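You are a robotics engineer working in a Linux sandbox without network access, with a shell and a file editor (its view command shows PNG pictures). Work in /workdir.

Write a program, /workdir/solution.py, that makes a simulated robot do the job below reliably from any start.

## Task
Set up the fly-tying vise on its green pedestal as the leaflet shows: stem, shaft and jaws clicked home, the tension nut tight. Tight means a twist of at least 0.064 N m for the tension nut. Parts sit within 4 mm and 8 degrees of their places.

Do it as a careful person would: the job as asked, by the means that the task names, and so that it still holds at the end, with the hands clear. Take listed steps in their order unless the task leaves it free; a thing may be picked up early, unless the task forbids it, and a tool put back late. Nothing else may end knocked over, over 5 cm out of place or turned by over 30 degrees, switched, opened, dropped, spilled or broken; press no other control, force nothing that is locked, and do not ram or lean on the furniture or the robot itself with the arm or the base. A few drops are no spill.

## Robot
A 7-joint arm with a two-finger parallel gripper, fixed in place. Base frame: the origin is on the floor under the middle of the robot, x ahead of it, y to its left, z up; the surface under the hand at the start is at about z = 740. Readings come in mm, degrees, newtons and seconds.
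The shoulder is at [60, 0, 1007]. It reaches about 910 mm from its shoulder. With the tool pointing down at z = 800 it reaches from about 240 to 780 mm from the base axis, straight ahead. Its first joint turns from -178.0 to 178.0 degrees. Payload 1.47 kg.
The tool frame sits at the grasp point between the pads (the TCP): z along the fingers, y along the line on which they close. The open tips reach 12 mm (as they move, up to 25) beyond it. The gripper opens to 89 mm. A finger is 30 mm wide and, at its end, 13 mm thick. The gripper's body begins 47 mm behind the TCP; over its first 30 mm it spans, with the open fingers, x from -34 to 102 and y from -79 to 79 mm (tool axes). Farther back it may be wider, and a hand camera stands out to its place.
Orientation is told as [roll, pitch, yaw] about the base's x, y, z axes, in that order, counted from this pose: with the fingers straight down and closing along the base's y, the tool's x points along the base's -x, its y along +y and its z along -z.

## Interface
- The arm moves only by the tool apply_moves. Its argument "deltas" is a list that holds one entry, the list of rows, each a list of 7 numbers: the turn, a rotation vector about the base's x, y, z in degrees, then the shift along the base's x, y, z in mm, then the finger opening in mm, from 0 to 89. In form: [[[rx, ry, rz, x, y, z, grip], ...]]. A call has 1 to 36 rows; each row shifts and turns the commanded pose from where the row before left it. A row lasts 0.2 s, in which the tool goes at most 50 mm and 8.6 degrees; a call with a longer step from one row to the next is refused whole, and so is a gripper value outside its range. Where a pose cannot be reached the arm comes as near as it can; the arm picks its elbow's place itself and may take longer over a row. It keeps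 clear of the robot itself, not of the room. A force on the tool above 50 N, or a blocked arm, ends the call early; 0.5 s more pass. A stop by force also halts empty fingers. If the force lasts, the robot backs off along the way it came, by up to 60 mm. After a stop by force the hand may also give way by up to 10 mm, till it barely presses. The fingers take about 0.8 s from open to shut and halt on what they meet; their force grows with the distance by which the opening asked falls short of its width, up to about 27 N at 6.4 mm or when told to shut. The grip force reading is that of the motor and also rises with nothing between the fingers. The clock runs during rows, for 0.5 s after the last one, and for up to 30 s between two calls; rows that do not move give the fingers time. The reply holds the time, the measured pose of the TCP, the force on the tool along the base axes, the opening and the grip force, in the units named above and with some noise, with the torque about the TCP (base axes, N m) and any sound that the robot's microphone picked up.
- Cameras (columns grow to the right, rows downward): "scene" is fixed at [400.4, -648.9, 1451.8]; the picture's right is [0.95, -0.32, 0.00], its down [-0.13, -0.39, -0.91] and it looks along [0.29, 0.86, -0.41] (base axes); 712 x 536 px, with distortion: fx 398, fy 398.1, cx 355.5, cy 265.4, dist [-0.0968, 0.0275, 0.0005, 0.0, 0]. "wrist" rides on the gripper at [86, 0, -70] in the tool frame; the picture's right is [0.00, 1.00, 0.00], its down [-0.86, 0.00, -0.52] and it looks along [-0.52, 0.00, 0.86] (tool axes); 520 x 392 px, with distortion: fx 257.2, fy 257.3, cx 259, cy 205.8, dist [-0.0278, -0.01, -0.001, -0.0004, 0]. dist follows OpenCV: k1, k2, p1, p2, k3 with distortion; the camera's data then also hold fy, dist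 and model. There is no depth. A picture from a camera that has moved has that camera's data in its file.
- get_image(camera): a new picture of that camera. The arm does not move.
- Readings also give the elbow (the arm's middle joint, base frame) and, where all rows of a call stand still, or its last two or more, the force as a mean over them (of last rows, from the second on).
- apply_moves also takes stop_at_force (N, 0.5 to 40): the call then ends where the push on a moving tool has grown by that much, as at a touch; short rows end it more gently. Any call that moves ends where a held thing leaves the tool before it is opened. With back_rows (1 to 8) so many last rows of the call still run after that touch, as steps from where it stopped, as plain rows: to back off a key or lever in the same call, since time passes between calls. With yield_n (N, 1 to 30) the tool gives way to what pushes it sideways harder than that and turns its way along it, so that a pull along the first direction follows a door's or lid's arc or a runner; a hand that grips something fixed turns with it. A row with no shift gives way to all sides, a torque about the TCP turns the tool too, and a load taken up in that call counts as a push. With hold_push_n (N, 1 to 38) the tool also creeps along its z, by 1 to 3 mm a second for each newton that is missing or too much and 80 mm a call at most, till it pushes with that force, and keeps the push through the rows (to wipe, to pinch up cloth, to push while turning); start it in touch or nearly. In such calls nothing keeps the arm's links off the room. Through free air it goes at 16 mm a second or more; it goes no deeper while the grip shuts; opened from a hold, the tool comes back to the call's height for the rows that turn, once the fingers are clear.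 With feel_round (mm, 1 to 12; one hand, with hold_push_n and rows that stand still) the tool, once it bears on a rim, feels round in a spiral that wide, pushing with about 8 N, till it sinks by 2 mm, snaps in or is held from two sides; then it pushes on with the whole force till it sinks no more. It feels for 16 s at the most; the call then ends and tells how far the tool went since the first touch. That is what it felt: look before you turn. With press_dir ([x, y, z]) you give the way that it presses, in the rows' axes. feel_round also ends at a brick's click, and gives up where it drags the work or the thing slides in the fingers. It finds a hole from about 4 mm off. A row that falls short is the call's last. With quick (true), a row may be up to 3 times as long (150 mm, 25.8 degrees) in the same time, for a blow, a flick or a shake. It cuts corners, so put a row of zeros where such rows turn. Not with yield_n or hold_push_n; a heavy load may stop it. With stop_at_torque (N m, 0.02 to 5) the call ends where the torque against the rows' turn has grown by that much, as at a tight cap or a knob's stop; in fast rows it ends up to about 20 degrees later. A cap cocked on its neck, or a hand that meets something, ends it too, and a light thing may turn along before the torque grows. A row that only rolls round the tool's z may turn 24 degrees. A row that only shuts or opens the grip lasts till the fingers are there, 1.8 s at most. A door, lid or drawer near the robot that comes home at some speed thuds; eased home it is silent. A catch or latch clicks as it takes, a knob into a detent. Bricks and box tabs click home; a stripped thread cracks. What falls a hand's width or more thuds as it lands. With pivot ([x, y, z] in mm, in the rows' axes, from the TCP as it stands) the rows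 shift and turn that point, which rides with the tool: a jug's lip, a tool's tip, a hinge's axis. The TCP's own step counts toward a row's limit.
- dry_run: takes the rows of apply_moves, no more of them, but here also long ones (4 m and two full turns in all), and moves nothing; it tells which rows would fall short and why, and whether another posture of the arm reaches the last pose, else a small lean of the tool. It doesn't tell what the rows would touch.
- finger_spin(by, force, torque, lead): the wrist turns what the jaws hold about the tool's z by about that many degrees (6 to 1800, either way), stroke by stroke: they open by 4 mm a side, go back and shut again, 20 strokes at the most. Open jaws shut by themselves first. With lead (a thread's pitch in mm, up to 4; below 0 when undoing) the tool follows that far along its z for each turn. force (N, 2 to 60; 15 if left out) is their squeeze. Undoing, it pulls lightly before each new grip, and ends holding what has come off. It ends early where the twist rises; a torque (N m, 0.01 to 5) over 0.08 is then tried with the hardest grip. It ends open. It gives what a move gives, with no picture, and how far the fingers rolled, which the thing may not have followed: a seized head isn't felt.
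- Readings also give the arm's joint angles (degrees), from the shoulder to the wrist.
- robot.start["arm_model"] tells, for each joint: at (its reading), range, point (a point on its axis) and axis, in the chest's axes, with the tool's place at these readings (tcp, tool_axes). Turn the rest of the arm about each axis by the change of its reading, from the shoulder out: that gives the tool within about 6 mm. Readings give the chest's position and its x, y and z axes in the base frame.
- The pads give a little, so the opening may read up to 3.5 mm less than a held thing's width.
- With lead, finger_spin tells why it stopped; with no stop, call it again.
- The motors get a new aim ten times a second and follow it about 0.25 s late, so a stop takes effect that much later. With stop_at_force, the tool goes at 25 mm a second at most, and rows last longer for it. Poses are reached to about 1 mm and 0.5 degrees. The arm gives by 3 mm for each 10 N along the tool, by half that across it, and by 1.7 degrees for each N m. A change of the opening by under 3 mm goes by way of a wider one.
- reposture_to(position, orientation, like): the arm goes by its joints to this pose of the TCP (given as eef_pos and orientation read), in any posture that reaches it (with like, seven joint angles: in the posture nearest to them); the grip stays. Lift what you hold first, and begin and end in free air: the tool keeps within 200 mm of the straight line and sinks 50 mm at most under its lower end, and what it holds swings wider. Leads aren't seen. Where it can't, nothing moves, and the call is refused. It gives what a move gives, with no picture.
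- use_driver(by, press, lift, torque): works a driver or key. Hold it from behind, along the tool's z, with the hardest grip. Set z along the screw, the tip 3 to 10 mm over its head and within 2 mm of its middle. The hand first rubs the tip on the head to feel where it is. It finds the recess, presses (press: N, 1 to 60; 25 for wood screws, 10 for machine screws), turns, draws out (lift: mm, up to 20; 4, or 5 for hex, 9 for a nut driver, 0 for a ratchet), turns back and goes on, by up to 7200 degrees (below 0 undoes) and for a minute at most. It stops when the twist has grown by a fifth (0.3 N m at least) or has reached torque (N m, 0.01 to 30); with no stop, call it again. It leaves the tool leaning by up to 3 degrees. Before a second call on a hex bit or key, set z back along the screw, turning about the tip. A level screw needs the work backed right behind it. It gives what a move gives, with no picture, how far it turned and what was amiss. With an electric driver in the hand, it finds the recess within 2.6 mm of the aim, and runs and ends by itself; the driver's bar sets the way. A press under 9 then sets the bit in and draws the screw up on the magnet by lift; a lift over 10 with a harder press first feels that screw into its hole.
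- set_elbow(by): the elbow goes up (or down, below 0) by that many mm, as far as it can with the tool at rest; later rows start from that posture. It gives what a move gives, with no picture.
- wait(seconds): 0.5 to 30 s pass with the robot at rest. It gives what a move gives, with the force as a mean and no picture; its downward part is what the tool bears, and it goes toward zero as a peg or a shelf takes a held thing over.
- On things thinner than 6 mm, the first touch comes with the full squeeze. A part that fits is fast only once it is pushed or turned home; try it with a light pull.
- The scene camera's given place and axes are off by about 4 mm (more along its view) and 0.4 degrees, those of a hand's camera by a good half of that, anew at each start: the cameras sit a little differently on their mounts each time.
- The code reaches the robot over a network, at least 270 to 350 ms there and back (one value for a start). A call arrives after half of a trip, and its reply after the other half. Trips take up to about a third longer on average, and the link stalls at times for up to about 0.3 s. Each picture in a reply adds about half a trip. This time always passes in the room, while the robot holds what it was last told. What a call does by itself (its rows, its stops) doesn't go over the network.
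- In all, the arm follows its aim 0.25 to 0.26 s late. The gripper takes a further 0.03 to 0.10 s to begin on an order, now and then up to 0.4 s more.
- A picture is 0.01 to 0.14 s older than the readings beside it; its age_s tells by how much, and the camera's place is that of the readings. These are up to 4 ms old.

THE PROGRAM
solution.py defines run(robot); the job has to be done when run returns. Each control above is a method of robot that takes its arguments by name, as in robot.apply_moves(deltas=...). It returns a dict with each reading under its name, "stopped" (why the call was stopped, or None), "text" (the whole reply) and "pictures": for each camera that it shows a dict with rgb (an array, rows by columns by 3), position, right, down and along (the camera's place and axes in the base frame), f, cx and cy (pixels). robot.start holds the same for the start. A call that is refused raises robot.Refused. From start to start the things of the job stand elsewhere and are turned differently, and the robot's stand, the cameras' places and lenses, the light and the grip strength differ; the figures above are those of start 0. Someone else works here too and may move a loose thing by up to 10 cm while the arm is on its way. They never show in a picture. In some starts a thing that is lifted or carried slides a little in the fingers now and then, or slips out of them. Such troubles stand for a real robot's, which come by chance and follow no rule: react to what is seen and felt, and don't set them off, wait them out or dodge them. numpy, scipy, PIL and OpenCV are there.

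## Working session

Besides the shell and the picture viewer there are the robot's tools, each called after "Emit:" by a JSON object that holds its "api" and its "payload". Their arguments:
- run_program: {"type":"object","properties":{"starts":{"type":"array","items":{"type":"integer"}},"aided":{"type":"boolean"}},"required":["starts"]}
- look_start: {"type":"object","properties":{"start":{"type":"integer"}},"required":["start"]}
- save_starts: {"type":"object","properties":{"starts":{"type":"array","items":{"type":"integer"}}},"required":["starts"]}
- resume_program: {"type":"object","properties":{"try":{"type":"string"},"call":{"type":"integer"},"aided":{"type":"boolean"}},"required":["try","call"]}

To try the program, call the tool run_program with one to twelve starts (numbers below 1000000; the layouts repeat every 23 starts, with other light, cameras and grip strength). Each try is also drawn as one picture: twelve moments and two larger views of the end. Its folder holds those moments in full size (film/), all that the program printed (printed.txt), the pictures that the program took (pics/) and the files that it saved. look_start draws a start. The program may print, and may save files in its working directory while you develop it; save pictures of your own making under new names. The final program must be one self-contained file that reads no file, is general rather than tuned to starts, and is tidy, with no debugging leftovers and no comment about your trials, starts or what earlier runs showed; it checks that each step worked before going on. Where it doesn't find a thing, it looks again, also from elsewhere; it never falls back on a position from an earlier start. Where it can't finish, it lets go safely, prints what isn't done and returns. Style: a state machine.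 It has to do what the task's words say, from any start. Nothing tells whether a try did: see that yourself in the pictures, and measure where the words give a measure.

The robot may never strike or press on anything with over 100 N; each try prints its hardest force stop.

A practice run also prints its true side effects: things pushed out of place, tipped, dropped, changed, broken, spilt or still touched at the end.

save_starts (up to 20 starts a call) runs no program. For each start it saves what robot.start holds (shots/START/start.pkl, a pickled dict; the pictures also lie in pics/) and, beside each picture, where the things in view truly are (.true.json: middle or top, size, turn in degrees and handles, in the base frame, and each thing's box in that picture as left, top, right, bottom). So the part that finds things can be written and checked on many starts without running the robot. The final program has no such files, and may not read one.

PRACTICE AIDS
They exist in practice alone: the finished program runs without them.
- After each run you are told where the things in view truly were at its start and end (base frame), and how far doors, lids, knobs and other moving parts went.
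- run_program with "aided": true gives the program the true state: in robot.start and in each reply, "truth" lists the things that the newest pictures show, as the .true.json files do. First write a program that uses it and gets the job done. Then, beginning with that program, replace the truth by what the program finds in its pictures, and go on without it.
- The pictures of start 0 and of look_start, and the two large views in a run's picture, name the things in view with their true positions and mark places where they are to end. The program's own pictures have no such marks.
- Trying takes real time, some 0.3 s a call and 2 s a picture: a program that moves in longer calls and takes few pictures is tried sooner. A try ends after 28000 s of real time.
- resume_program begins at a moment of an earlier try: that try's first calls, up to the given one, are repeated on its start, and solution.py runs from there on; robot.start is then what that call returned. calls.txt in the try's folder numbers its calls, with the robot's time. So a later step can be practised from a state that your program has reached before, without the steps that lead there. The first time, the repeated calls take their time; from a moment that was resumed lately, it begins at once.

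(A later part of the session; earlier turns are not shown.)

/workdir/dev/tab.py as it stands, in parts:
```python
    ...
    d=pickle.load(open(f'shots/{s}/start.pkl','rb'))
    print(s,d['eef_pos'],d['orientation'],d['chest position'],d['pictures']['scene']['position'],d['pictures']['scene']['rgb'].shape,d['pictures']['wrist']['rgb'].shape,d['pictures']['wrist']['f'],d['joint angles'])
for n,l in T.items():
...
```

```bash
cd /workdir; cat > dev/lib.py <<'E'
import pickle,cv2,json,numpy as np
def load(s): return pickle.load(open(f'/workdir/shots/{s}/start.pkl','rb'))
def truth(s):
    seen={}
    for c in ['scene','wrist']:
        for t in json.load(open(f'/workdir/shots/{s}/pics/000_{c}.true.json'))['things']:
            seen[(t['name'],tuple(t['centre']))]=t
    return list(seen.values())
def loadpic(path):
    p=json.load(open(path.replace('.png','.json')))
    for k in ['position','right','down','along','dist']: p[k]=np.array(p[k],float)
    p['rgb']=cv2.imread(path)[:,:,::-1].copy()
    return p
def Kof(p): return np.array([[p['f'],0,p['cx']],[0,p.get('fy',p['f']),p['cy']],[0,0,1.]])
def Rof(p): return np.array([p['right'],p['down'],p['along']],float)
def ray(p,uv):
    uv=np.asarray(uv,float).reshape(-1,1,2)
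    n=cv2.undistortPointsIter(uv,Kof(p),np.array(p['dist'],float),None,None,(3,30,1e-6)).reshape(-1,2)
    d=np.c_[n,np.ones(len(n))]@Rof(p)
    return d/np.linalg.norm(d,axis=1,keepdims=True)
def onz(p,uv,z):
    d=ray(p,uv); return p['position']+d*((z-p['position'][2])/d[:,2])[:,None]
def proj(p,X):
    X=np.asarray(X,float).reshape(-1,3); c=(X-p['position'])@Rof(p).T
    x=c[:,0]/c[:,2];y=c[:,1]/c[:,2];k1,k2,p1,p2,k3=p['dist'];r=x*x+y*y
    g=1+k1*r+k2*r*r+k3*r**3
    return np.c_[p['f']*(x*g+2*p1*x*y+p2*(r+2*x*x))+p['cx'],p.get('fy',p['f'])*(y*g+p1*(r+2*y*y)+2*p2*x*y)+p['cy']]
def ortho(p,o,ex,ey,w,h,s):
    u,v=np.meshgrid(np.arange(int(w*s))/s,np.arange(int(h*s))/s)
    X=np.asarray(o,float)+u[...,None]*np.asarray(ex,float)+v[...,None]*np.asarray(ey,float)
    uv=proj(p,X.reshape(-1,3)).reshape(u.shape+(2,)).astype(np.float32)
    return cv2.remap(p['rgb'],uv[...,0],uv[...,1],cv2.INTER_CUBIC)
E
cd dev; python3 -c "
from lib import *
p=load(1)['pictures']['scene']
print(onz(p,[[283,345],[196,377]],740))
for z in (740,750,760): print(onz(p,[[283,343],[222,178]],z))
for z in (950,980,1000,1020): 
  a=onz(p,[[135,375],[88,128]],z);print(a,np.linalg.norm(a[0]-a[1]))
"
```

```text
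[[548.72010313 526.22675499 740.        ]
 [693.64239707 648.24995377 740.        ]]
[[550.24456914 522.47480952 740.        ]
 [836.41692857 218.96266219 740.        ]]
[[548.13312815 522.15453376 750.        ]
 [830.28112589 222.91059269 750.        ]]
[[546.02168715 521.834258   760.        ]
 [824.14532321 226.85852319 760.        ]]
[[ 695.1028945   635.18916386  950.        ]
 [1000.16597985  286.59768948  950.        ]] 463.22726825248924
[[677.44157573 627.07765934 980.        ]
 [964.24105589 299.35576035 980.        ]] 435.4946439308475
[[ 665.66736322  621.66998965 1000.        ]
 [ 940.29110659  307.86114094 1000.        ]] 417.0062277164197
[[ 653.89315071  616.26231997 1020.        ]
 [ 916.34115728  316.36652152 1020.        ]] 398.5178115019919
```

```bash
cd /workdir; cat > dev/base.py <<'E'
import numpy as np, cv2, pickle
from scipy.spatial.transform import Rotation as Rot
R0=np.diag([-1.,1,-1])
def Rtool(o): return Rot.from_euler('xyz',o,degrees=True).as_matrix()@R0
def rot(axis,deg):
    a=np.asarray(axis,float); return Rot.from_rotvec(a/np.linalg.norm(a)*np.radians(deg)).as_matrix()
def unit(v): v=np.asarray(v,float); return v/np.linalg.norm(v)
CAMP=np.array([86,0,-70.]); CAMR=np.array([[0,1,0],[-0.8567,0,-0.5158],[-0.5158,0,0.8567]])
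class Arm:
    def __init__(s,robot):
        s.r=robot; s.take(robot.start); s.grip=min(89,robot.start['opening'])
    def take(s,d):
        s.d=d; s.p=np.array(d['eef_pos'],float); s.R=Rtool(d['orientation']); return d
    def rows(s,p,R,grip,step=45,ang=8):
        dp=np.asarray(p,float)-s.p; dr=np.degrees(Rot.from_matrix(R@s.R.T).as_rotvec())
        n=int(max(1,np.ceil(np.linalg.norm(dp)/step),np.ceil(np.linalg.norm(dr)/ang)))
        return [[*map(float,dr/n),*map(float,dp/n),float(grip)] for _ in range(n)]
    def go(s,p,R=None,grip=None,step=45,ang=8,**kw):
        if R is None: R=s.R
        if grip is not None: s.grip=grip
        rows=s.rows(p,R,s.grip,step,ang)
        for i in range(0,len(rows),36):
            d=s.take(s.r.apply_moves(deltas=[rows[i:i+36]],**kw))
            if d['stopped']: print('stopped',d['stopped']); break
        return d
    def pic(s,c='wrist'): return s.r.get_image(camera=c)['pictures'][c]
    def camto(s,pos,along,down):
        along=unit(along); down=np.asarray(down,float); down=unit(down-along*(down@along))
        C=np.array([np.cross(down,along),down,along]); R=C.T@CAMR
        R=Rot.from_matrix(R).as_matrix()
        return s.go(np.asarray(pos)-R@CAMP,R)
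E
cat dev/base.py > solution.py; cat >> solution.py <<'E'
def run(robot):
    a=Arm(robot)
    o=np.array([550,522,740.]); ex=unit([286,-303,0]); n=np.array([-0.727,-0.686,0]); up=unit(-n*150+np.array([0,0,260]))
    N=np.cross(ex,up); print(N)
    for v,u,D in [(170,210,330),(230,70,165),(230,210,165),(230,350,165),(150,350,165),(150,210,165),(150,70,165),(70,70,165),(70,210,165),(70,350,165)]:
        c=o+ex*u+up*v
        d=a.camto(c+N*D,-N,up)
        print(d['text'], list(d['pictures']))
        a.pic()
E
```

```text
(no output)
```

Emit:
{"api": "run_program", "payload": {"starts": [1], "aided": true}}

```text
start 1: the program ran to its end; ended at 23 s after 20 calls; force stops 0; side effects: none; picture: runs/004_start1/film.png
truly, at the start (base frame, mm): vise pedestal middle [545.0, 237.0, 759.0], turned -135.0 degrees; thread spool middle [175.0, 629.0, 754.0], turned -150.0 degrees; thread spool middle [109.0, 578.0, 754.0], turned -67.0 degrees; stacker cup middle [696.0, 139.0, 764.0], turned 168.0 degrees; stacker funnel middle [463.0, 118.0, 758.0], turned 6.0 degrees; stop collar middle [60.0, 395.0, 745.0], turned -35.0 degrees; bobbin cradle middle [341.0, 209.0, 784.0], turned -32.0 degrees; spacer sleeve middle [382.0, 302.0, 748.0], turned 158.0 degrees; sight plate arm middle [401.0, 468.0, 756.0], turned -174.0 degrees; sight plate middle [303.0, 535.0, 779.0], turned -46.0 degrees; vise head middle [647.0, 148.0, 769.0], turned -134.0 degrees; friction washer middle [687.0, -1.0, 750.0], turned 45.0 degrees; crank handle middle [632.0, -114.0, 752.0], turned 85.0 degrees; vise stem middle [243.0, 582.0, 824.0], turned -46.0 degrees; rotary shaft middle [740.0, 58.0, 770.0], turned -134.0 degrees; tension nut middle [597.0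, 22.0, 761.0], turned -44.0 degrees
truly, at the end (base frame, mm): vise pedestal middle [545.0, 237.0, 759.0], turned -135.0 degrees; thread spool middle [175.0, 629.0, 754.0], turned -150.0 degrees; thread spool middle [109.0, 578.0, 754.0], turned -67.0 degrees; stacker cup middle [696.0, 139.0, 764.0], turned 168.0 degrees; stacker funnel middle [463.0, 118.0, 758.0], turned 6.0 degrees; stop collar middle [60.0, 395.0, 745.0], turned -35.0 degrees; bobbin cradle middle [341.0, 209.0, 784.0], turned -32.0 degrees; spacer sleeve middle [382.0, 302.0, 748.0], turned 158.0 degrees; sight plate arm middle [401.0, 468.0, 756.0], turned -174.0 degrees; sight plate middle [303.0, 535.0, 779.0], turned -46.0 degrees; vise head middle [647.0, 148.0, 769.0], turned -134.0 degrees; friction washer middle [687.0, -1.0, 750.0], turned 45.0 degrees; crank handle middle [632.0, -114.0, 752.0], turned 85.0 degrees; vise stem middle [243.0, 582.0, 824.0], turned -46.0 degrees; rotary shaft middle [740.0, 58.0, 770.0], turned -134.0 degrees; tension nut middle [597.0, 22.0, 761.0], turned -44.0 degrees
st position: [-0.0, 0.1, 1007.6]
chest axes: [[1.0, -0.0001, 0.0], [0.0001, 1.0, 0.0], [0.0, 0.0, 1.0]] []
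time_s: 12.6
eef_pos: [724.2, 398.2, 934.2]
orientation: [-0.4, -29.1, 43.1]
contact_force: [-0.3, -0.3, -0.5]
moment: [0.03, 0.01, 0.01]
opening: 89.0
gripper_force: 0.0
joint angles: [173.6, -81.7, -84.3, 62.6, -92.6, 70.7, -165.4]
elbow: [354.0, 22.8, 1052.1]
joints allow a turn about the tool's z of: [340.0, 0.0]
chest position: [-0.0, 0.1, 1007.6]
chest axes: [[1.0, 0.0, 0.0], [0.0, 1.0, 0.0], [0.0, 0.0, 1.0]] []
time_s: 14.3
eef_pos: [683.0, 442.5, 932.6]
orientation: [-0.3, -29.1, 43.5]
contact_force: [-0.4, 1.0, 0.8]
moment: [-0.01, -0.02, -0.06]
opening: 89.0
gripper_force: 0.0
joint angles: [175.1, -79.2, -87.4, 67.8, -91.6, 69.2, -158.4]
elbow: [351.6, 26.2, 1064.7]
out of reach, approached as far as the arm can: row 2 (row 2: joint 1 at its end (1 is at the shoulder); short by 10.0 mm and 0.0 degrees)
joints allow a turn about the tool's z of: [330.0, -10.0]
chest position: [-0.0, 0.1, 1007.6]
chest axes: [[1.0, 0.0, 0.0], [0.0, 1.0, 0.0], [0.0, 0.0, 1.0]] []
time_s: 16.9
eef_pos: [600.7, 471.7, 864.8]
orientation: [0.1, -28.6, 43.3]
contact_force: [0.4, 0.5, 0.5]
moment: [-0.01, 0.02, -0.03]
opening: 89.0
gripper_force: 0.0
joint angles: [170.5, -80.6, -92.7, 86.5, -97.4, 64.3, -142.5]
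elbow: [353.5, 3.1, 1057.2]
joints allow a turn about the tool's z of: [320.0, -30.0]
chest position: [-0.0, 0.1, 1007.6]
chest axes: [[1.0, 0.0, 0.0], [0.0, 1.0, 0.0], [0.0, 0.0, 1.0]] []
time_s: 19.1
eef_pos: [693.7, 371.4, 860.6]
orientation: [0.4, -29.4, 43.2]
contact_force: [0.4, 0.8, 0.1]
moment: [-0.02, -0.03, -0.02]
opening: 89.0
gripper_force: 0.0
joint angles: [161.5, -83.2, -92.4, 80.8, -93.0, 60.9, -158.5]
elbow: [355.5, -41.5, 1040.3]
joints allow a turn about the tool's z of: [330.0, -10.0]
chest position: [-0.0, 0.1, 1007.6]
chest axes: [[1.0, 0.0, 0.0], [0.0, 1.0, 0.0], [0.0, 0.0, 1.0]] []
time_s: 21.9
eef_pos: [772.1, 285.5, 865.7]
orientation: [0.2, -28.9, 43.0]
contact_force: [0.0, -0.2, -0.4]
moment: [-0.02, -0.04, 0.02]
opening: 89.0
gripper_force: 0.0
joint angles: [160.8, -86.1, -89.5, 66.5, -88.8, 63.2, -175.2]
elbow: [353.6, -46.9, 1028.4]
out of reach, approached as far as the arm can: row 4 (row 4: joint 7 at its end (1 is at the shoulder); short by 28.0 mm and 0.0 degrees)
joints allow a turn about the tool's z of: [350.0, 0.0]
chest position: [-0.0, 0.1, 1007.6]
chest axes: [[1.0, 0.0, 0.0], [0.0, 1.0, 0.0], [0.0, 0.0, 1.0]] []
```

```bash
cd /workdir; ls runs/004_start1 runs/004_start1/pics; cat runs/004_start1/calls.txt | cut -c1-200 | head -8; cd dev; python3 -c "
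from lib import *
import glob
fs=sorted(glob.glob('../runs/004_start1/pics/*wrist.png'))
print(fs)
im=cv2.imread(fs[1 if '000_' in fs[0] else 0]); cv2.imwrite('v.png',cv2.resize(im,None,fx=2.5,fy=2.5,interpolation=cv2.INTER_CUBIC))
"
```

```text
runs/004_start1:
calls.txt
film
film.png
pics
printed.txt
solution.py

runs/004_start1/pics:
000_scene.json
000_scene.png
000_wrist.json
000_wrist.png
002_wrist.json
002_wrist.png
005_wrist.json
005_wrist.png
007_wrist.json
007_wrist.png
009_wrist.json
009_wrist.png
012_wrist.json
012_wrist.png
014_wrist.json
014_wrist.png
016_wrist.json
016_wrist.png
019_wrist.json
019_wrist.png
021_wrist.json
021_wrist.png
023_wrist.json
023_wrist.png
1 2.6 s apply_moves
2 3.0 s get_image
3 5.3 s apply_moves
4 5.7 s get_image
5 6.8 s apply_moves
6 7.2 s get_image
7 8.4 s apply_moves
8 8.7 s get_image
['../runs/004_start1/pics/000_wrist.png', '../runs/004_start1/pics/002_wrist.png', '../runs/004_start1/pics/005_wrist.png', '../runs/004_start1/pics/007_wrist.png', '../runs/004_start1/pics/009_wrist.png', '../runs/004_start1/pics/012_wrist.png', '../runs/004_start1/pics/014_wrist.png', '../runs/004_start1/pics/016_wrist.png', '../runs/004_start1/pics/019_wrist.png', '../runs/004_start1/pics/021_wrist.png', '../runs/004_start1/pics/023_wrist.png']
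```

View /workdir/dev/v.png

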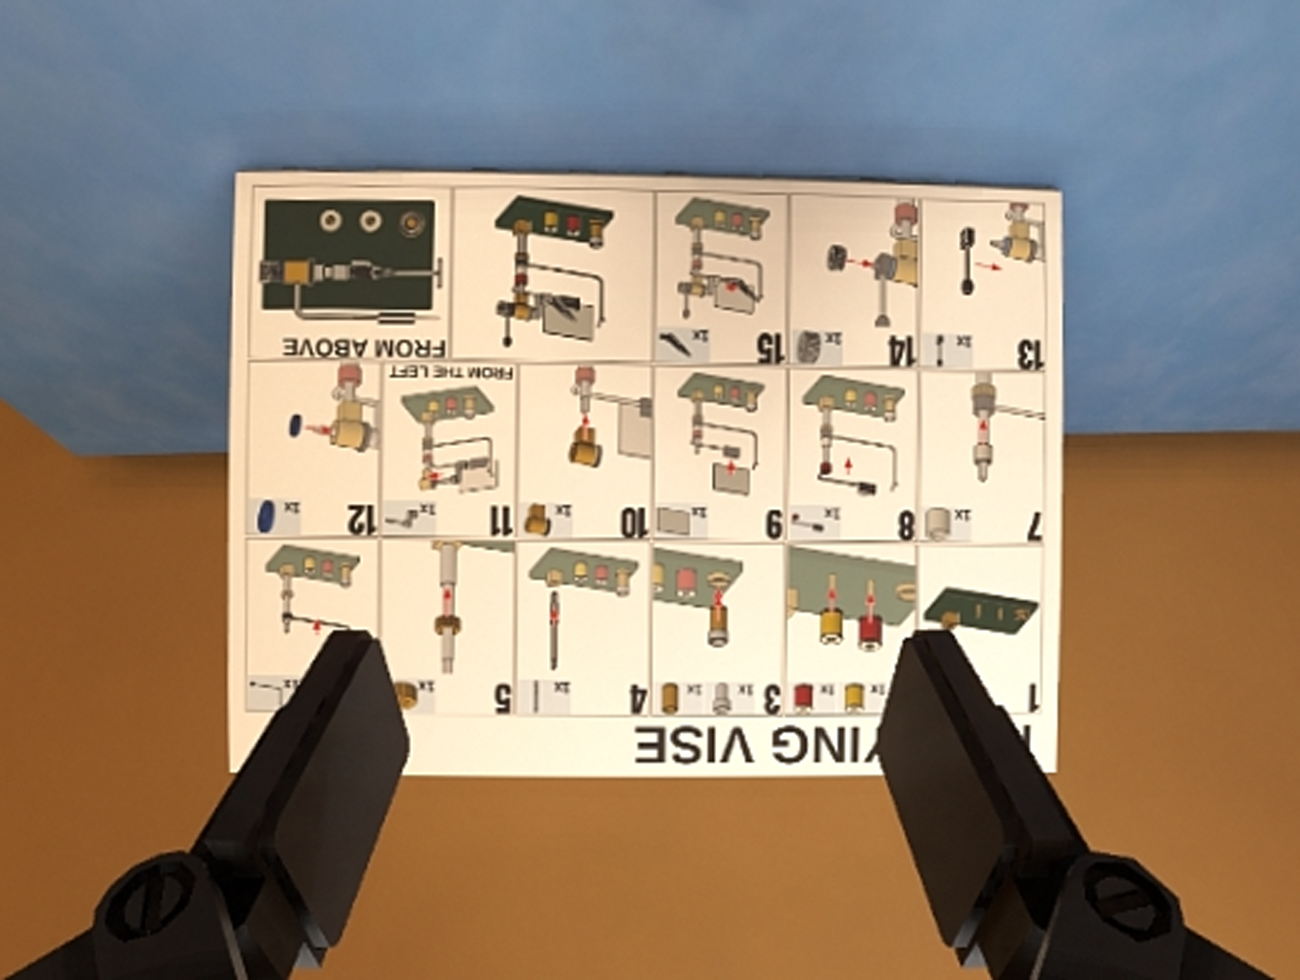

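```bash
cd /workdir/dev; python3 -c "
from lib import *
import glob
fs=sorted(glob.glob('../runs/004_start1/pics/*wrist.png'))[2:]
ims=[cv2.resize(cv2.imread(f)[::-1,::-1][100:392,60:460],None,fx=2.4,fy=2.4,interpolation=cv2.INTER_CUBIC) for f in fs]
cv2.imwrite('v.png',np.vstack([np.hstack([ims[0],ims[1]]),np.hstack([ims[2],ims[3]])]))
cv2.imwrite('v2.png',np.vstack([np.hstack([ims[5],ims[4]]),np.hstack([ims[6],ims[8]])]))
"
```

```text
(no output)
```

View /workdir/dev/v.png

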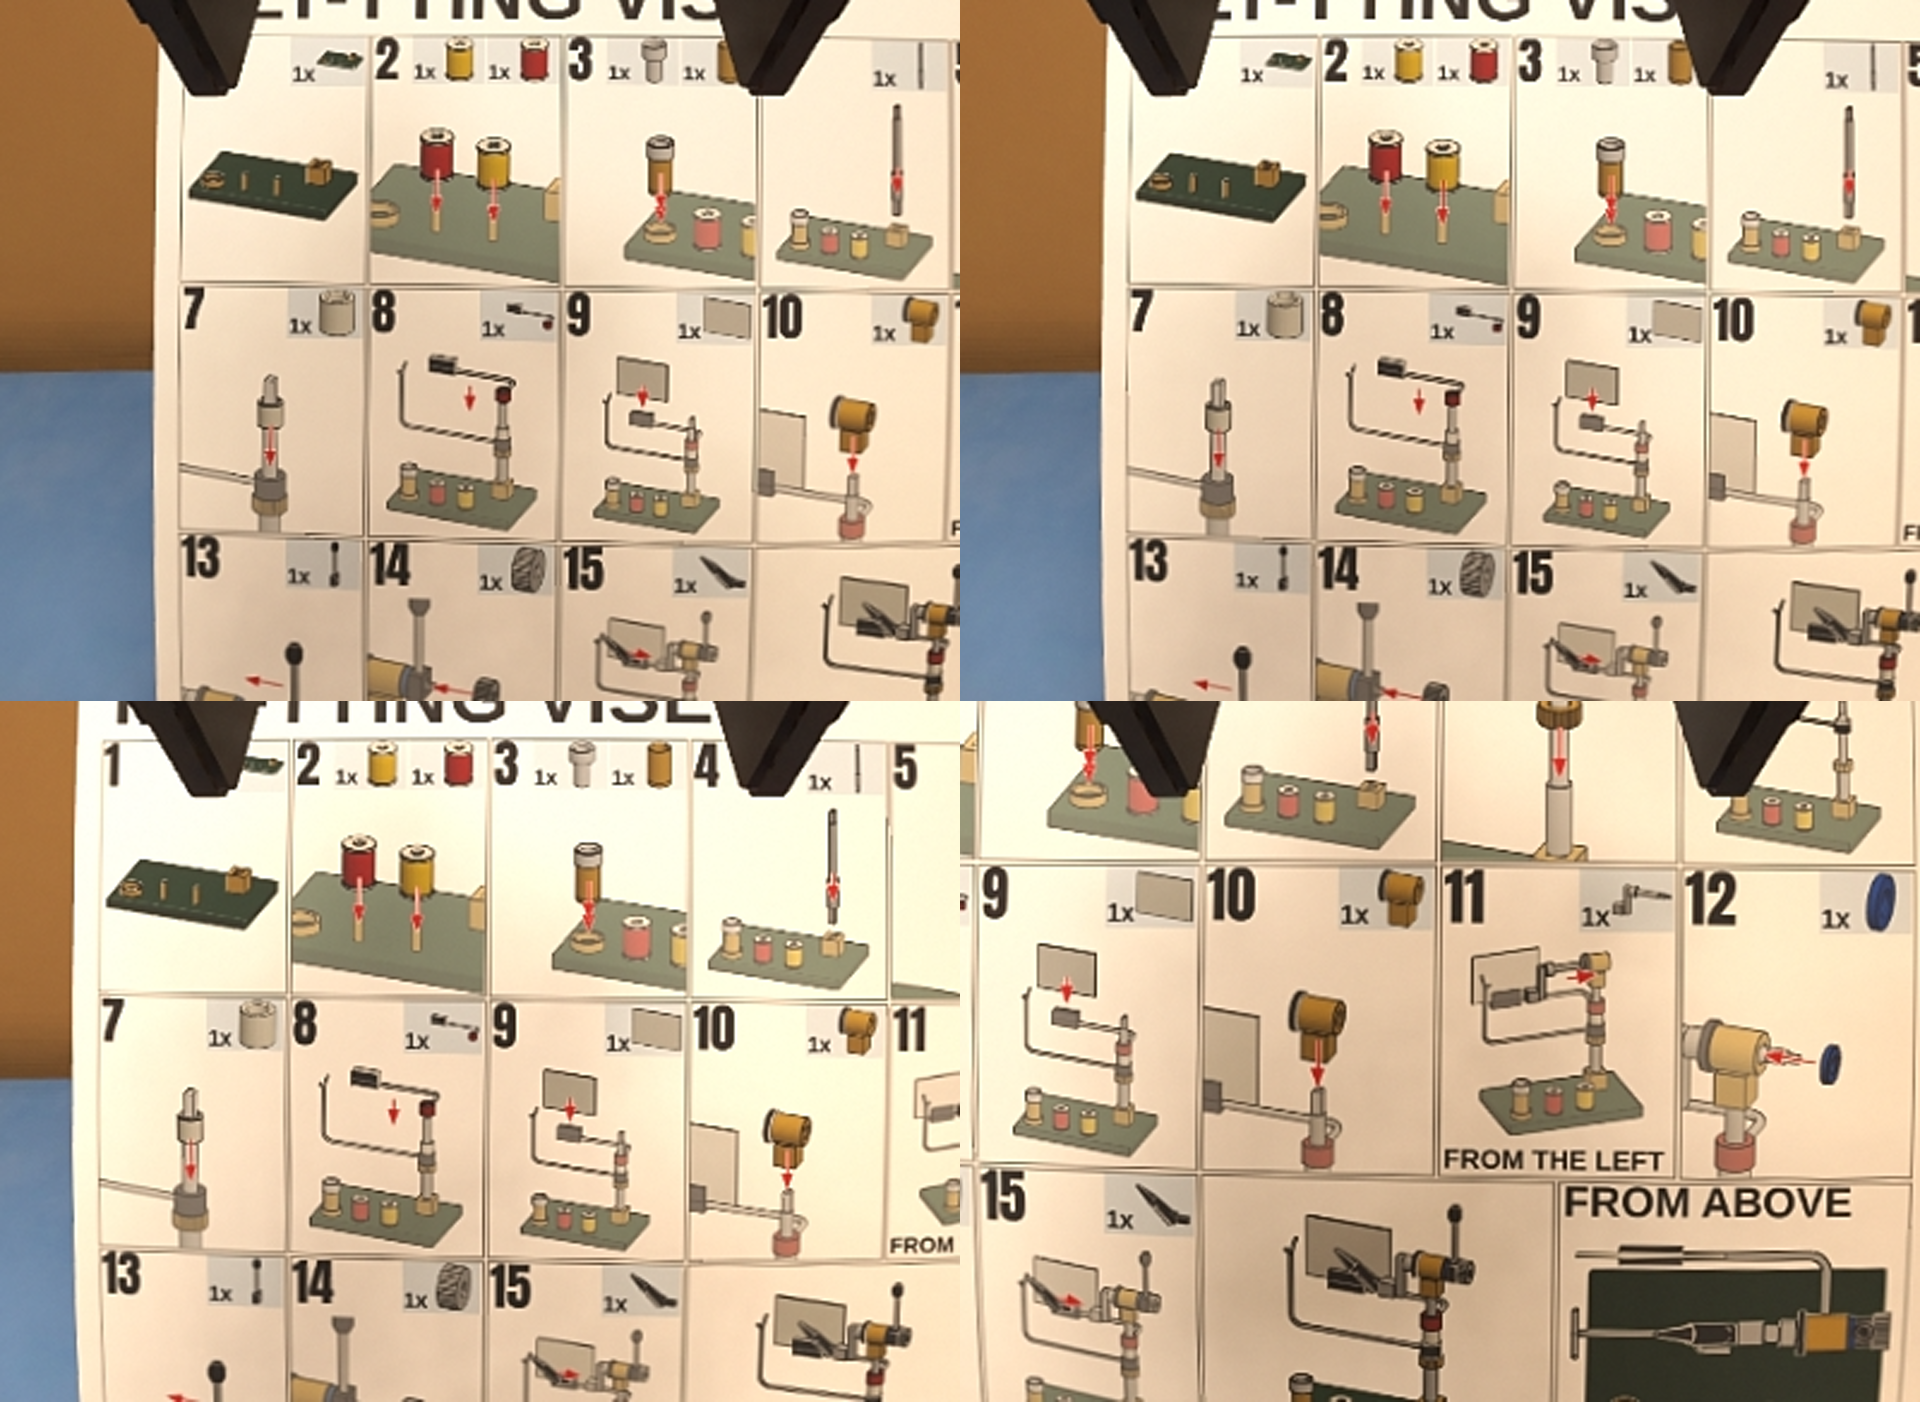

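View /workdir/dev/v2.png

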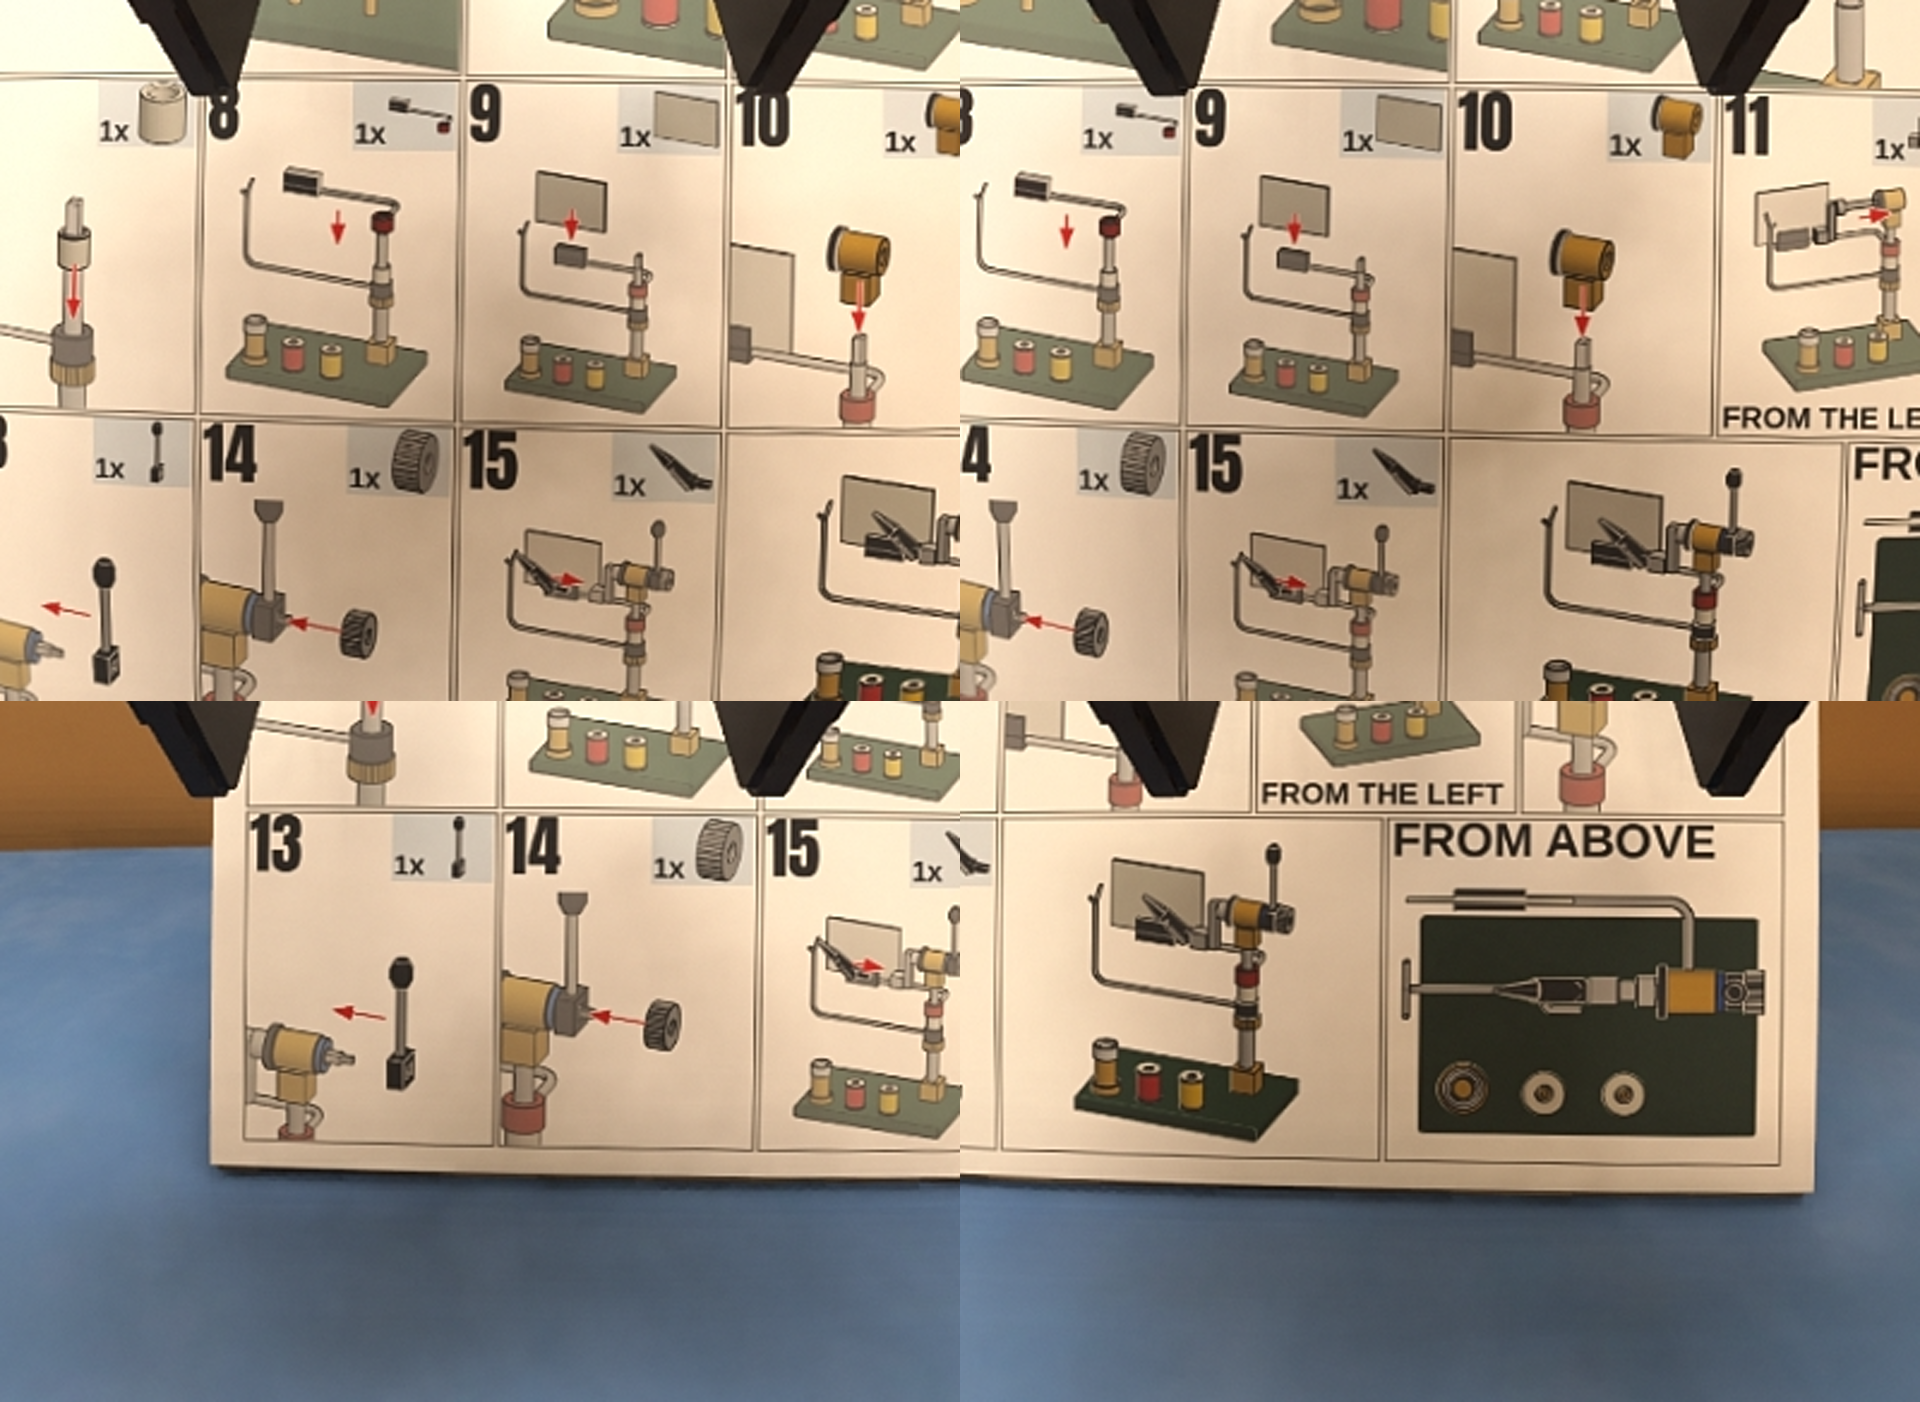

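```bash
cd /workdir; cat dev/base.py > solution.py; cat >> solution.py <<'E'
def run(robot):
    a=Arm(robot)
    print(robot.start.keys()); print(robot.start['arm_model']); print([m for m in dir(robot) if not m.startswith('_')])
    pickle.dump(robot.start['arm_model'],open('arm_model.pkl','wb'))
    log=[]
    for i in range(4):
        d=robot.wait(seconds=0.5); print(d['eef_pos'],d['orientation'],d['contact_force'],d['moment'],d['joint angles'])
    print(d.keys()); print(d['text'])
    for i in range(6):
        d=robot.apply_moves(deltas=[[[0,0,0,0,0,0,89]]]); print(d['eef_pos'],d['orientation'],d['contact_force'])
    for i in range(6):
        d=robot.apply_moves(deltas=[[[0,0,0,0.3,0,0,89]]]); print(d['eef_pos'],d['orientation'],d['contact_force'])
    for i in range(3):
        d=robot.apply_moves(deltas=[[[0,0,0,40,0,0,89]]*3]); print(d['eef_pos'],d['orientation'],d['contact_force'])
        d=robot.wait(seconds=0.5); print(d['eef_pos'],d['orientation'],d['contact_force'])
        d=robot.apply_moves(deltas=[[[0,0,0,-40,0,0,89]]*3]); print(d['eef_pos'],d['orientation'],d['contact_force'])
        d=robot.wait(seconds=0.5); print(d['eef_pos'],d['orientation'],d['contact_force'])
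    print(robot.dry_run(deltas=[[[0,0,0,400,0,0,89],[0,0,170,400,0,0,89]]]))
    d=robot.reposture_to(position=[450,200,950],orientation=[0,0,0],like=[20,0,0,100,0,80,-160]); print(d['text'])
    d=robot.get_image(camera='wrist'); print(d['text'],d.keys(),{k:v for k,v in d['pictures']['wrist'].items() if k!='rgb'})
E
```

```text
(no output)
```

Emit:
{"api": "run_program", "payload": {"starts": [1]}}

```text
start 1: the program ran to its end; ended at 38 s after 31 calls; force stops 0; side effects: none; picture: runs/005_start1/film.png
truly, at the start (base frame, mm): vise pedestal middle [545.0, 237.0, 759.0], turned -135.0 degrees; thread spool middle [175.0, 629.0, 754.0], turned -150.0 degrees; thread spool middle [109.0, 578.0, 754.0], turned -67.0 degrees; stacker cup middle [696.0, 139.0, 764.0], turned 168.0 degrees; stacker funnel middle [463.0, 118.0, 758.0], turned 6.0 degrees; stop collar middle [60.0, 395.0, 745.0], turned -35.0 degrees; bobbin cradle middle [341.0, 209.0, 784.0], turned -32.0 degrees; spacer sleeve middle [382.0, 302.0, 748.0], turned 158.0 degrees; sight plate arm middle [401.0, 468.0, 756.0], turned -174.0 degrees; sight plate middle [303.0, 535.0, 779.0], turned -46.0 degrees; vise head middle [647.0, 148.0, 769.0], turned -134.0 degrees; friction washer middle [687.0, -1.0, 750.0], turned 45.0 degrees; crank handle middle [632.0, -114.0, 752.0], turned 85.0 degrees; vise stem middle [243.0, 582.0, 824.0], turned -46.0 degrees; rotary shaft middle [740.0, 58.0, 770.0], turned -134.0 degrees; tension nut middle [597.0, 22.0, 761.0], turned -44.0 degrees
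truly, at the end (base frame, mm): vise pedestal middle [545.0, 237.0, 759.0], turned -135.0 degrees; thread spool middle [175.0, 629.0, 754.0], turned -150.0 degrees; thread spool middle [109.0, 578.0, 754.0], turned -67.0 degrees; stacker cup middle [696.0, 139.0, 764.0], turned 168.0 degrees; stacker funnel middle [463.0, 118.0, 758.0], turned 6.0 degrees; stop collar middle [60.0, 395.0, 745.0], turned -35.0 degrees; bobbin cradle middle [341.0, 209.0, 784.0], turned -32.0 degrees; spacer sleeve middle [382.0, 302.0, 748.0], turned 158.0 degrees; sight plate arm middle [401.0, 468.0, 756.0], turned -174.0 degrees; sight plate middle [303.0, 535.0, 779.0], turned -46.0 degrees; vise head middle [647.0, 148.0, 769.0], turned -134.0 degrees; friction washer middle [687.0, -1.0, 750.0], turned 45.0 degrees; crank handle middle [632.0, -114.0, 752.0], turned 85.0 degrees; vise stem middle [243.0, 582.0, 824.0], turned -46.0 degrees; rotary shaft middle [740.0, 58.0, 770.0], turned -134.0 degrees; tension nut middle [597.0, 22.0, 761.0], turned -44.0 degrees
[[1.0, 0.0, 0.0], [0.0, 1.0, 0.0], [0.0, 0.0, 1.0]]
[360.7, 150.9, 1052.0] [-0.1, 0.1, 0.1] [0.4, 0.3, -1.2]
[360.7, 150.9, 1052.0] [-0.1, 0.1, 0.1] [-0.4, 0.7, 0.4]
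[360.7, 150.9, 1052.0] [-0.1, 0.1, 0.1] [-1.5, -0.5, -0.3]
[360.7, 150.9, 1052.0] [-0.1, 0.1, 0.1] [-0.4, 0.6, 0.8]
[360.7, 150.9, 1052.0] [-0.1, 0.1, 0.1] [0.7, -1.3, -0.3]
[360.7, 150.9, 1052.0] [-0.1, 0.1, 0.1] [-0.3, 0.4, -0.5]
[360.7, 150.9, 1052.0] [-0.1, 0.1, 0.1] [-0.6, -0.2, -0.2]
[362.7, 148.5, 1052.1] [-0.1, 0.1, 0.1] [0.1, -0.4, 0.3]
[363.1, 151.9, 1050.9] [-0.1, 0.1, 0.1] [-1.0, -0.9, -0.7]
[363.2, 149.3, 1051.2] [-0.1, 0.1, 0.1] [0.9, 0.6, 0.4]
[363.2, 149.4, 1051.2] [-0.1, 0.1, 0.1] [0.1, -0.5, 0.3]
[363.7, 149.5, 1052.3] [-0.1, 0.1, 0.1] [-0.2, 0.4, 0.5]
[486.0, 149.7, 1049.4] [0.0, 0.2, 0.1] [-0.4, -0.5, 0.6]
[485.8, 149.8, 1049.1] [0.0, 0.0, 0.0] [-0.2, 0.8, 0.5]
[361.8, 149.2, 1051.6] [0.0, -0.1, 0.0] [0.0, -0.3, -0.5]
[361.8, 149.2, 1051.6] [0.0, 0.0, 0.0] [0.2, -0.3, -0.3]
[482.5, 148.7, 1051.2] [0.0, 0.1, 0.0] [-0.5, 0.3, -0.3]
[482.5, 148.7, 1051.2] [0.0, 0.0, 0.0] [-0.3, -0.1, 0.5]
[365.8, 150.8, 1050.3] [0.0, -0.4, -0.1] [-0.4, 0.6, 0.3]
[366.1, 151.1, 1050.6] [0.0, 0.0, 0.1] [-0.2, -0.4, -0.6]
[484.1, 149.2, 1050.5] [-0.1, 0.2, 0.0] [0.1, -0.5, -0.4]
[483.7, 149.3, 1050.3] [0.0, 0.0, 0.0] [0.4, 0.2, 0.4]
[364.4, 149.6, 1049.9] [0.0, -0.3, 0.0] [-0.4, 0.5, -0.3]
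[364.8, 149.7, 1050.1] [0.0, 0.0, 0.0] [0.0, -0.2, 0.0]
{'stopped': None, 'text': 'would fall short: row 1, 2 (row 1: the arm is stretched; short by 63.0 mm and 0.0 degrees; no clear posture reaches the last pose from here)', 'would fall short': 'row 1, 2 (row 1: the arm is stretched; short by 63.0 mm and 0.0 degrees; no clear posture reaches the last pose from here)', 'pictures': {}}
time_s: 37.3
eef_pos: [450.8, 199.7, 949.6]
orientation: [0.0, 0.2, -0.1]
contact_force: [0.2, 0.7, -0.9]
moment: [-0.03, 0.0, 0.01]
opening: 89.0
gripper_force: 0.0
joint angles: [44.3, -4.9, -16.8, 125.2, -1.5, 59.7, -151.5]
elbow: [90.0, 2.7, 1302.4]
chest position: [-0.0, 0.1, 1007.6]
chest axes: [[1.0, 0.0, 0.0], [0.0, 1.0, 0.0], [0.0, 0.0, 1.0]]
taken dict_keys(['stopped', 'text', 'taken', 'pictures']) {'position': array([ 365.1,  201.2, 1020.6]), 'right': array([ 0.0025,  1.    , -0.0012]), 'down': array([ 0.8559, -0.0016,  0.5171]), 'along': array([ 0.5171, -0.0024, -0.8559]), 'f': 257.2, 'cx': 259.0, 'cy': 205.8, 'fy': 257.3, 'dist': array([-0.0278, -0.01  , -0.001 , -0.0004,  0.    ]), 'model': 'radial', 'age_s': 0.027}
```

```bash
cd /workdir; ls runs; cat runs/005*/printed.txt | cut -c1-2500; pip list 2>/dev/null; which gcc cc g++; free -g
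```

```text
002_start1
004_start1
005_start1
dict_keys(['stopped', 'text', 'time_s', 'eef_pos', 'orientation', 'contact_force', 'moment', 'opening', 'gripper_force', 'joint angles', 'elbow', 'chest position', 'chest axes', 'pictures', 'arm_model'])
{'at': [64.97, -32.97, -29.37, 128.72, -15.67, 81.1, -137.81], 'range': [[-175.0, 175.0], [-116.0, 118.0], [-175.0, 175.0], [-3.0, 181.0], [-175.0, 175.0], [-95.0, 178.0], [-175.0, 175.0]], 'point': [[60.0, 0.0, 0.0], [60.0, 0.0, 0.0], [-7.5, -144.5, 245.8], [32.1, -120.6, 270.7], [305.5, 98.9, 291.4], [305.5, 98.9, 291.4], [361.8, 149.9, 194.4]], 'axis': [[0.0, 0.0, 1.0], [-0.9061, 0.4231, 0.0], [-0.2302, -0.4931, 0.839], [-0.6156, 0.7415, 0.2669], [0.7321, 0.6634, -0.1548], [-0.6715, 0.741, 0.0], [0.0, 0.0, -1.0]], 'slides': [False, False, False, False, False, False, False], 'tcp': [361.8, 149.9, 44.6], 'tool_axes': [[-1.0, 0.0002, 0.0], [0.0002, 1.0, 0.0], [0.0, 0.0, -1.0]]}
['Refused', 'start']
[360.7, 150.9, 1052.0] [-0.1, 0.1, 0.1] [-0.1, 0.1, -0.5] [-0.03, 0.0, 0.04] [65.0, -33.0, -29.4, 128.7, -15.7, 81.1, -137.8]
[360.7, 150.9, 1052.0] [-0.1, 0.1, 0.1] [-0.2, 0.4, -0.1] [0.02, 0.01, -0.01] [65.0, -33.0, -29.4, 128.7, -15.7, 81.1, -137.8]
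[360.7, 150.9, 1052.0] [-0.1, 0.1, 0.1] [0.2, 0.5, 1.1] [0.02, 0.05, 0.03] [65.0, -33.0, -29.4, 128.7, -15.7, 81.1, -137.8]
[360.7, 150.9, 1052.0] [-0.1, 0.1, 0.1] [0.5, 0.2, 0.2] [0.0, 0.0, -0.06] [65.0, -33.0, -29.4, 128.7, -15.7, 81.1, -137.8]
dict_keys(['stopped', 'text', 'time_s', 'eef_pos', 'orientation', 'contact_force', 'mean force', 'moment', 'opening', 'gripper_force', 'joint angles', 'elbow', 'chest position', 'chest axes', 'pictures'])
time_s: 5.3
eef_pos: [360.7, 150.9, 1052.0]
orientation: [-0.1, 0.1, 0.1]
contact_force: [0.5, 0.2, 0.2]
mean force: [0.04, 0.02, 0.13]
moment: [0.0, 0.0, -0.06]
opening: 89.0
gripper_force: 0.1
joint angles: [65.0, -33.0, -29.4, 128.7, -15.7, 81.1, -137.8]
elbow: [30.9, -120.3, 1279.4]
chest position: [-0.0, 0.1, 1007.6]
chest axes: [[1.0, 0.0, 0.0], [0.0, 1.0, 0.0], [0.0, 0.0, 1.0]]
[360.7, 150.9, 1052.0] [-0.1, 0.1, 0.1] [0.4, 0.3, -1.2]
[360.7, 150.9, 1052.0] [-0.1, 0.1, 0.1] [-0.4, 0.7, 0.4]
[360.7, 150.9, 1052.0] [-0.1, 0.1, 0.1] [-1.5, -0.5, -0.3]
[360.7, 150.9, 1052.0] [-0.1, 0.1, 0.1] [-0.4, 0.6, 0.8]
[360.7, 150.9, 1052.0] [-0.1, 0.1, 0.1] [0.7, -1.3, -0.3]
[360.7, 150.9, 1052.0] [-0.1, 0.1, 0.1] [-0.3, 0.4, -0.5]
[360.7, 150.9, 1052.0] [-0.1, 0.1, 0.1] [-0.6, -0.2, -0.2]
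[362.7, 148.5, 1052.1] [-0.1, 0.1, 0.1] [0.1, -0.4, 0.3]
[363.1, 151.9, 1050.9] [-0.1, 0.1, 0.1] [-1.0, -0.9, -0.7]
[363.2, 149.3, 1051.2] [-0.1, 0.1, 0.1] [0.9, 0.6, 0.4]
[363.2, 149.4, 1051.2] [-0.1, 0.1, 0.1] [0.1, -0.5, 0.3]
[363.7, 149.5, 1052.3] [-0.1, 0.1, 0.1] [-0.2, 0.4, 0.5]
[486.0, 149.7, 1049.4] [0.0, 0.2, 0.1] [-0.4, -0.5, 0.6]
[485.8, 149.8, 1049.1] [0.0, 0.0, 0.0] [-0.2, 0.8, 0.5]
[361.8, 149.2, 1051.6] [0.0, -0.1, 0.0] [0.0, -0.3, -0.5]
[361.8, 149.2, 1051.6] [0.0, 0.0, 0.0] [0.2, -0.3, -0.3]
[482.5, 148.7, 1051.2] [0.0, 0.1, 0.0] [-0.5, 0.3, -0.3]
[482.5, 148.7, 1051.2] [0.0, 0.0, 0.0] [-0.3, -0.1, 0.5]
[365.8, 150.8, 1050.3] [0.0, -0.4, -0.1] [-0.4, 0.6, 0.3]
[366.1, 151.1, 1050.6] [0.0, 0.0, 0.1] [-0.2, -0.4, -0.6]
[484.1, 149.2, 1050.5] [-0.1, 0.2, 0.0] [0.1, -0.5, -0.4]
[483.7, 149.3, 1050.3] [0.0, 0.0, 0.0] [0.4, 0.2, 0.4]
[364.4, 149.6, 1049.9] [0.0, -0.3, 0.0] [-0.4, 0.5, -0.3]
[364.8, 149.7, 1050.1] [0.0, 0.0, 0.0] [0.0, -0.2, 0.0]
{'stopped': None, 'text': 'would fall short: row 1, 2 (row 1: the arm is stretched; short by 63.0 mm and 0.0 degrees; no clear posture reaches the last pose from here)', 'would fall short': 'row 1, 2 (row 1: the arm is stretched; short by 63.0 mm and 0.0 degrees; no clear posture reaches the last pose from here)', 'pictures': {}}
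time_s: 37.3
eef_pos: [450.8, 199.7, 949.6]
orientation: [0.0, 0.2, -0.1]
contact_force: [0.2, 0.7, -0.9]
moment: [-0.03, 0.0, 0.01]
opening: 89.0
gripper_force: 0.0
joint angles: [44.3, -4.9, -16.8, 125.2, -1.5, 59.7, -151.5]
elbow: [90.0, 2.7, 1302.4]
chest position: [-0.0, 0.1, 1007.6]
chest axes: [[1.0, 0.0, 0.0], [0.0, 1.0, 0.0], [0.0, 0.0, 1.0]]
taken dict_keys(['stopped', 'text', 'taken', 'pictures']) {'position': array([ 365.1,  201.2, 1020.6]), 'right': array([ 0.0025,  1.    , -0.0012]), 'down': array([ 0.8559, -0.0016,  0.5171]), 'along': array([ 0.5171, -0.0024, -0.8559]), 'f': 257.2, 'cx': 259.0, 'cy': 205.8, 'fy': 257.3, 'dist': array([-0.0278, -0.01  , -0.001 , -0.0004,  0.    ]), 'model': 'radial', 'age_s': 0.027}
               total        used        free      shared  buff/cache   available
Mem:               3           0           3           0           0           3
Swap:              0           0           0which: no gcc in (/usr/local/sbin:/usr/local/bin:/usr/sbin:/usr/bin:/sbin:/bin)
which: no cc in (/usr/local/sbin:/usr/local/bin:/usr/sbin:/usr/bin:/sbin:/bin)
which: no g++ in (/usr/local/sbin:/usr/local/bin:/usr/sbin:/usr/bin:/sbin:/bin)
```

```bash
cd /workdir; cat dev/base.py > solution.py; cat >> solution.py <<'E'
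def run(robot):
    a=Arm(robot)
    d=robot.reposture_to(position=[450,200,950],orientation=[0,0,0],like=[20,0,0,100,0,80,-160])
    nom=np.array([450,200,950.])
    def test(name,rows,n,alt=True,**kw):
        nonlocal nom
        out=[]
        for i in range(n):
            sg=-1 if (alt and i%2) else 1
            rr=[[sg*x for x in r]+[89] for r in rows]
            d=robot.apply_moves(deltas=[rr],**kw); nom=nom+np.array(rr)[:,3:6].sum(0)
            out.append(np.r_[np.array(d['eef_pos'])-nom,d['orientation']])
        out=np.array(out)
        print(name,'t',d['time_s']); print('  '+' | '.join(' '.join('%.1f'%x for x in o[:3]) for o in out)); print('   sd',out.std(0).round(2))
    Z=[0,0,0,0,0,0]
    test('x0.1',[[0,0,0,.1,0,0]],12,False)
    test('x0.3',[[0,0,0,.3,0,0]],12,False)
    test('x1',[[0,0,0,1,0,0]],12,False)
    test('z1',[[0,0,0,0,0,-1]],12,False)
    test('x3 alt',[[0,0,0,3,0,0]],12)
    test('x3 + zeros',[[0,0,0,3,0,0],Z,Z,Z],12)
    test('x0.2 *10',[[0,0,0,.2,0,0]]*10,12)
    test('z2 saf',[[0,0,0,0,0,-2]],12,False,stop_at_force=5)
    test('z2*5 saf',[[0,0,0,0,0,-2]]*5,12,stop_at_force=5)
    test('z1 yield',[[0,0,0,0,0,-1]]*3,12,yield_n=3)
    test('z20',[[0,0,0,0,0,20]],12)
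    test('rot',[[0,0,2,0,0,0]],12)
    test('zero push',[Z],6,hold_push_n=3)
E
```

```text
(no output)
```

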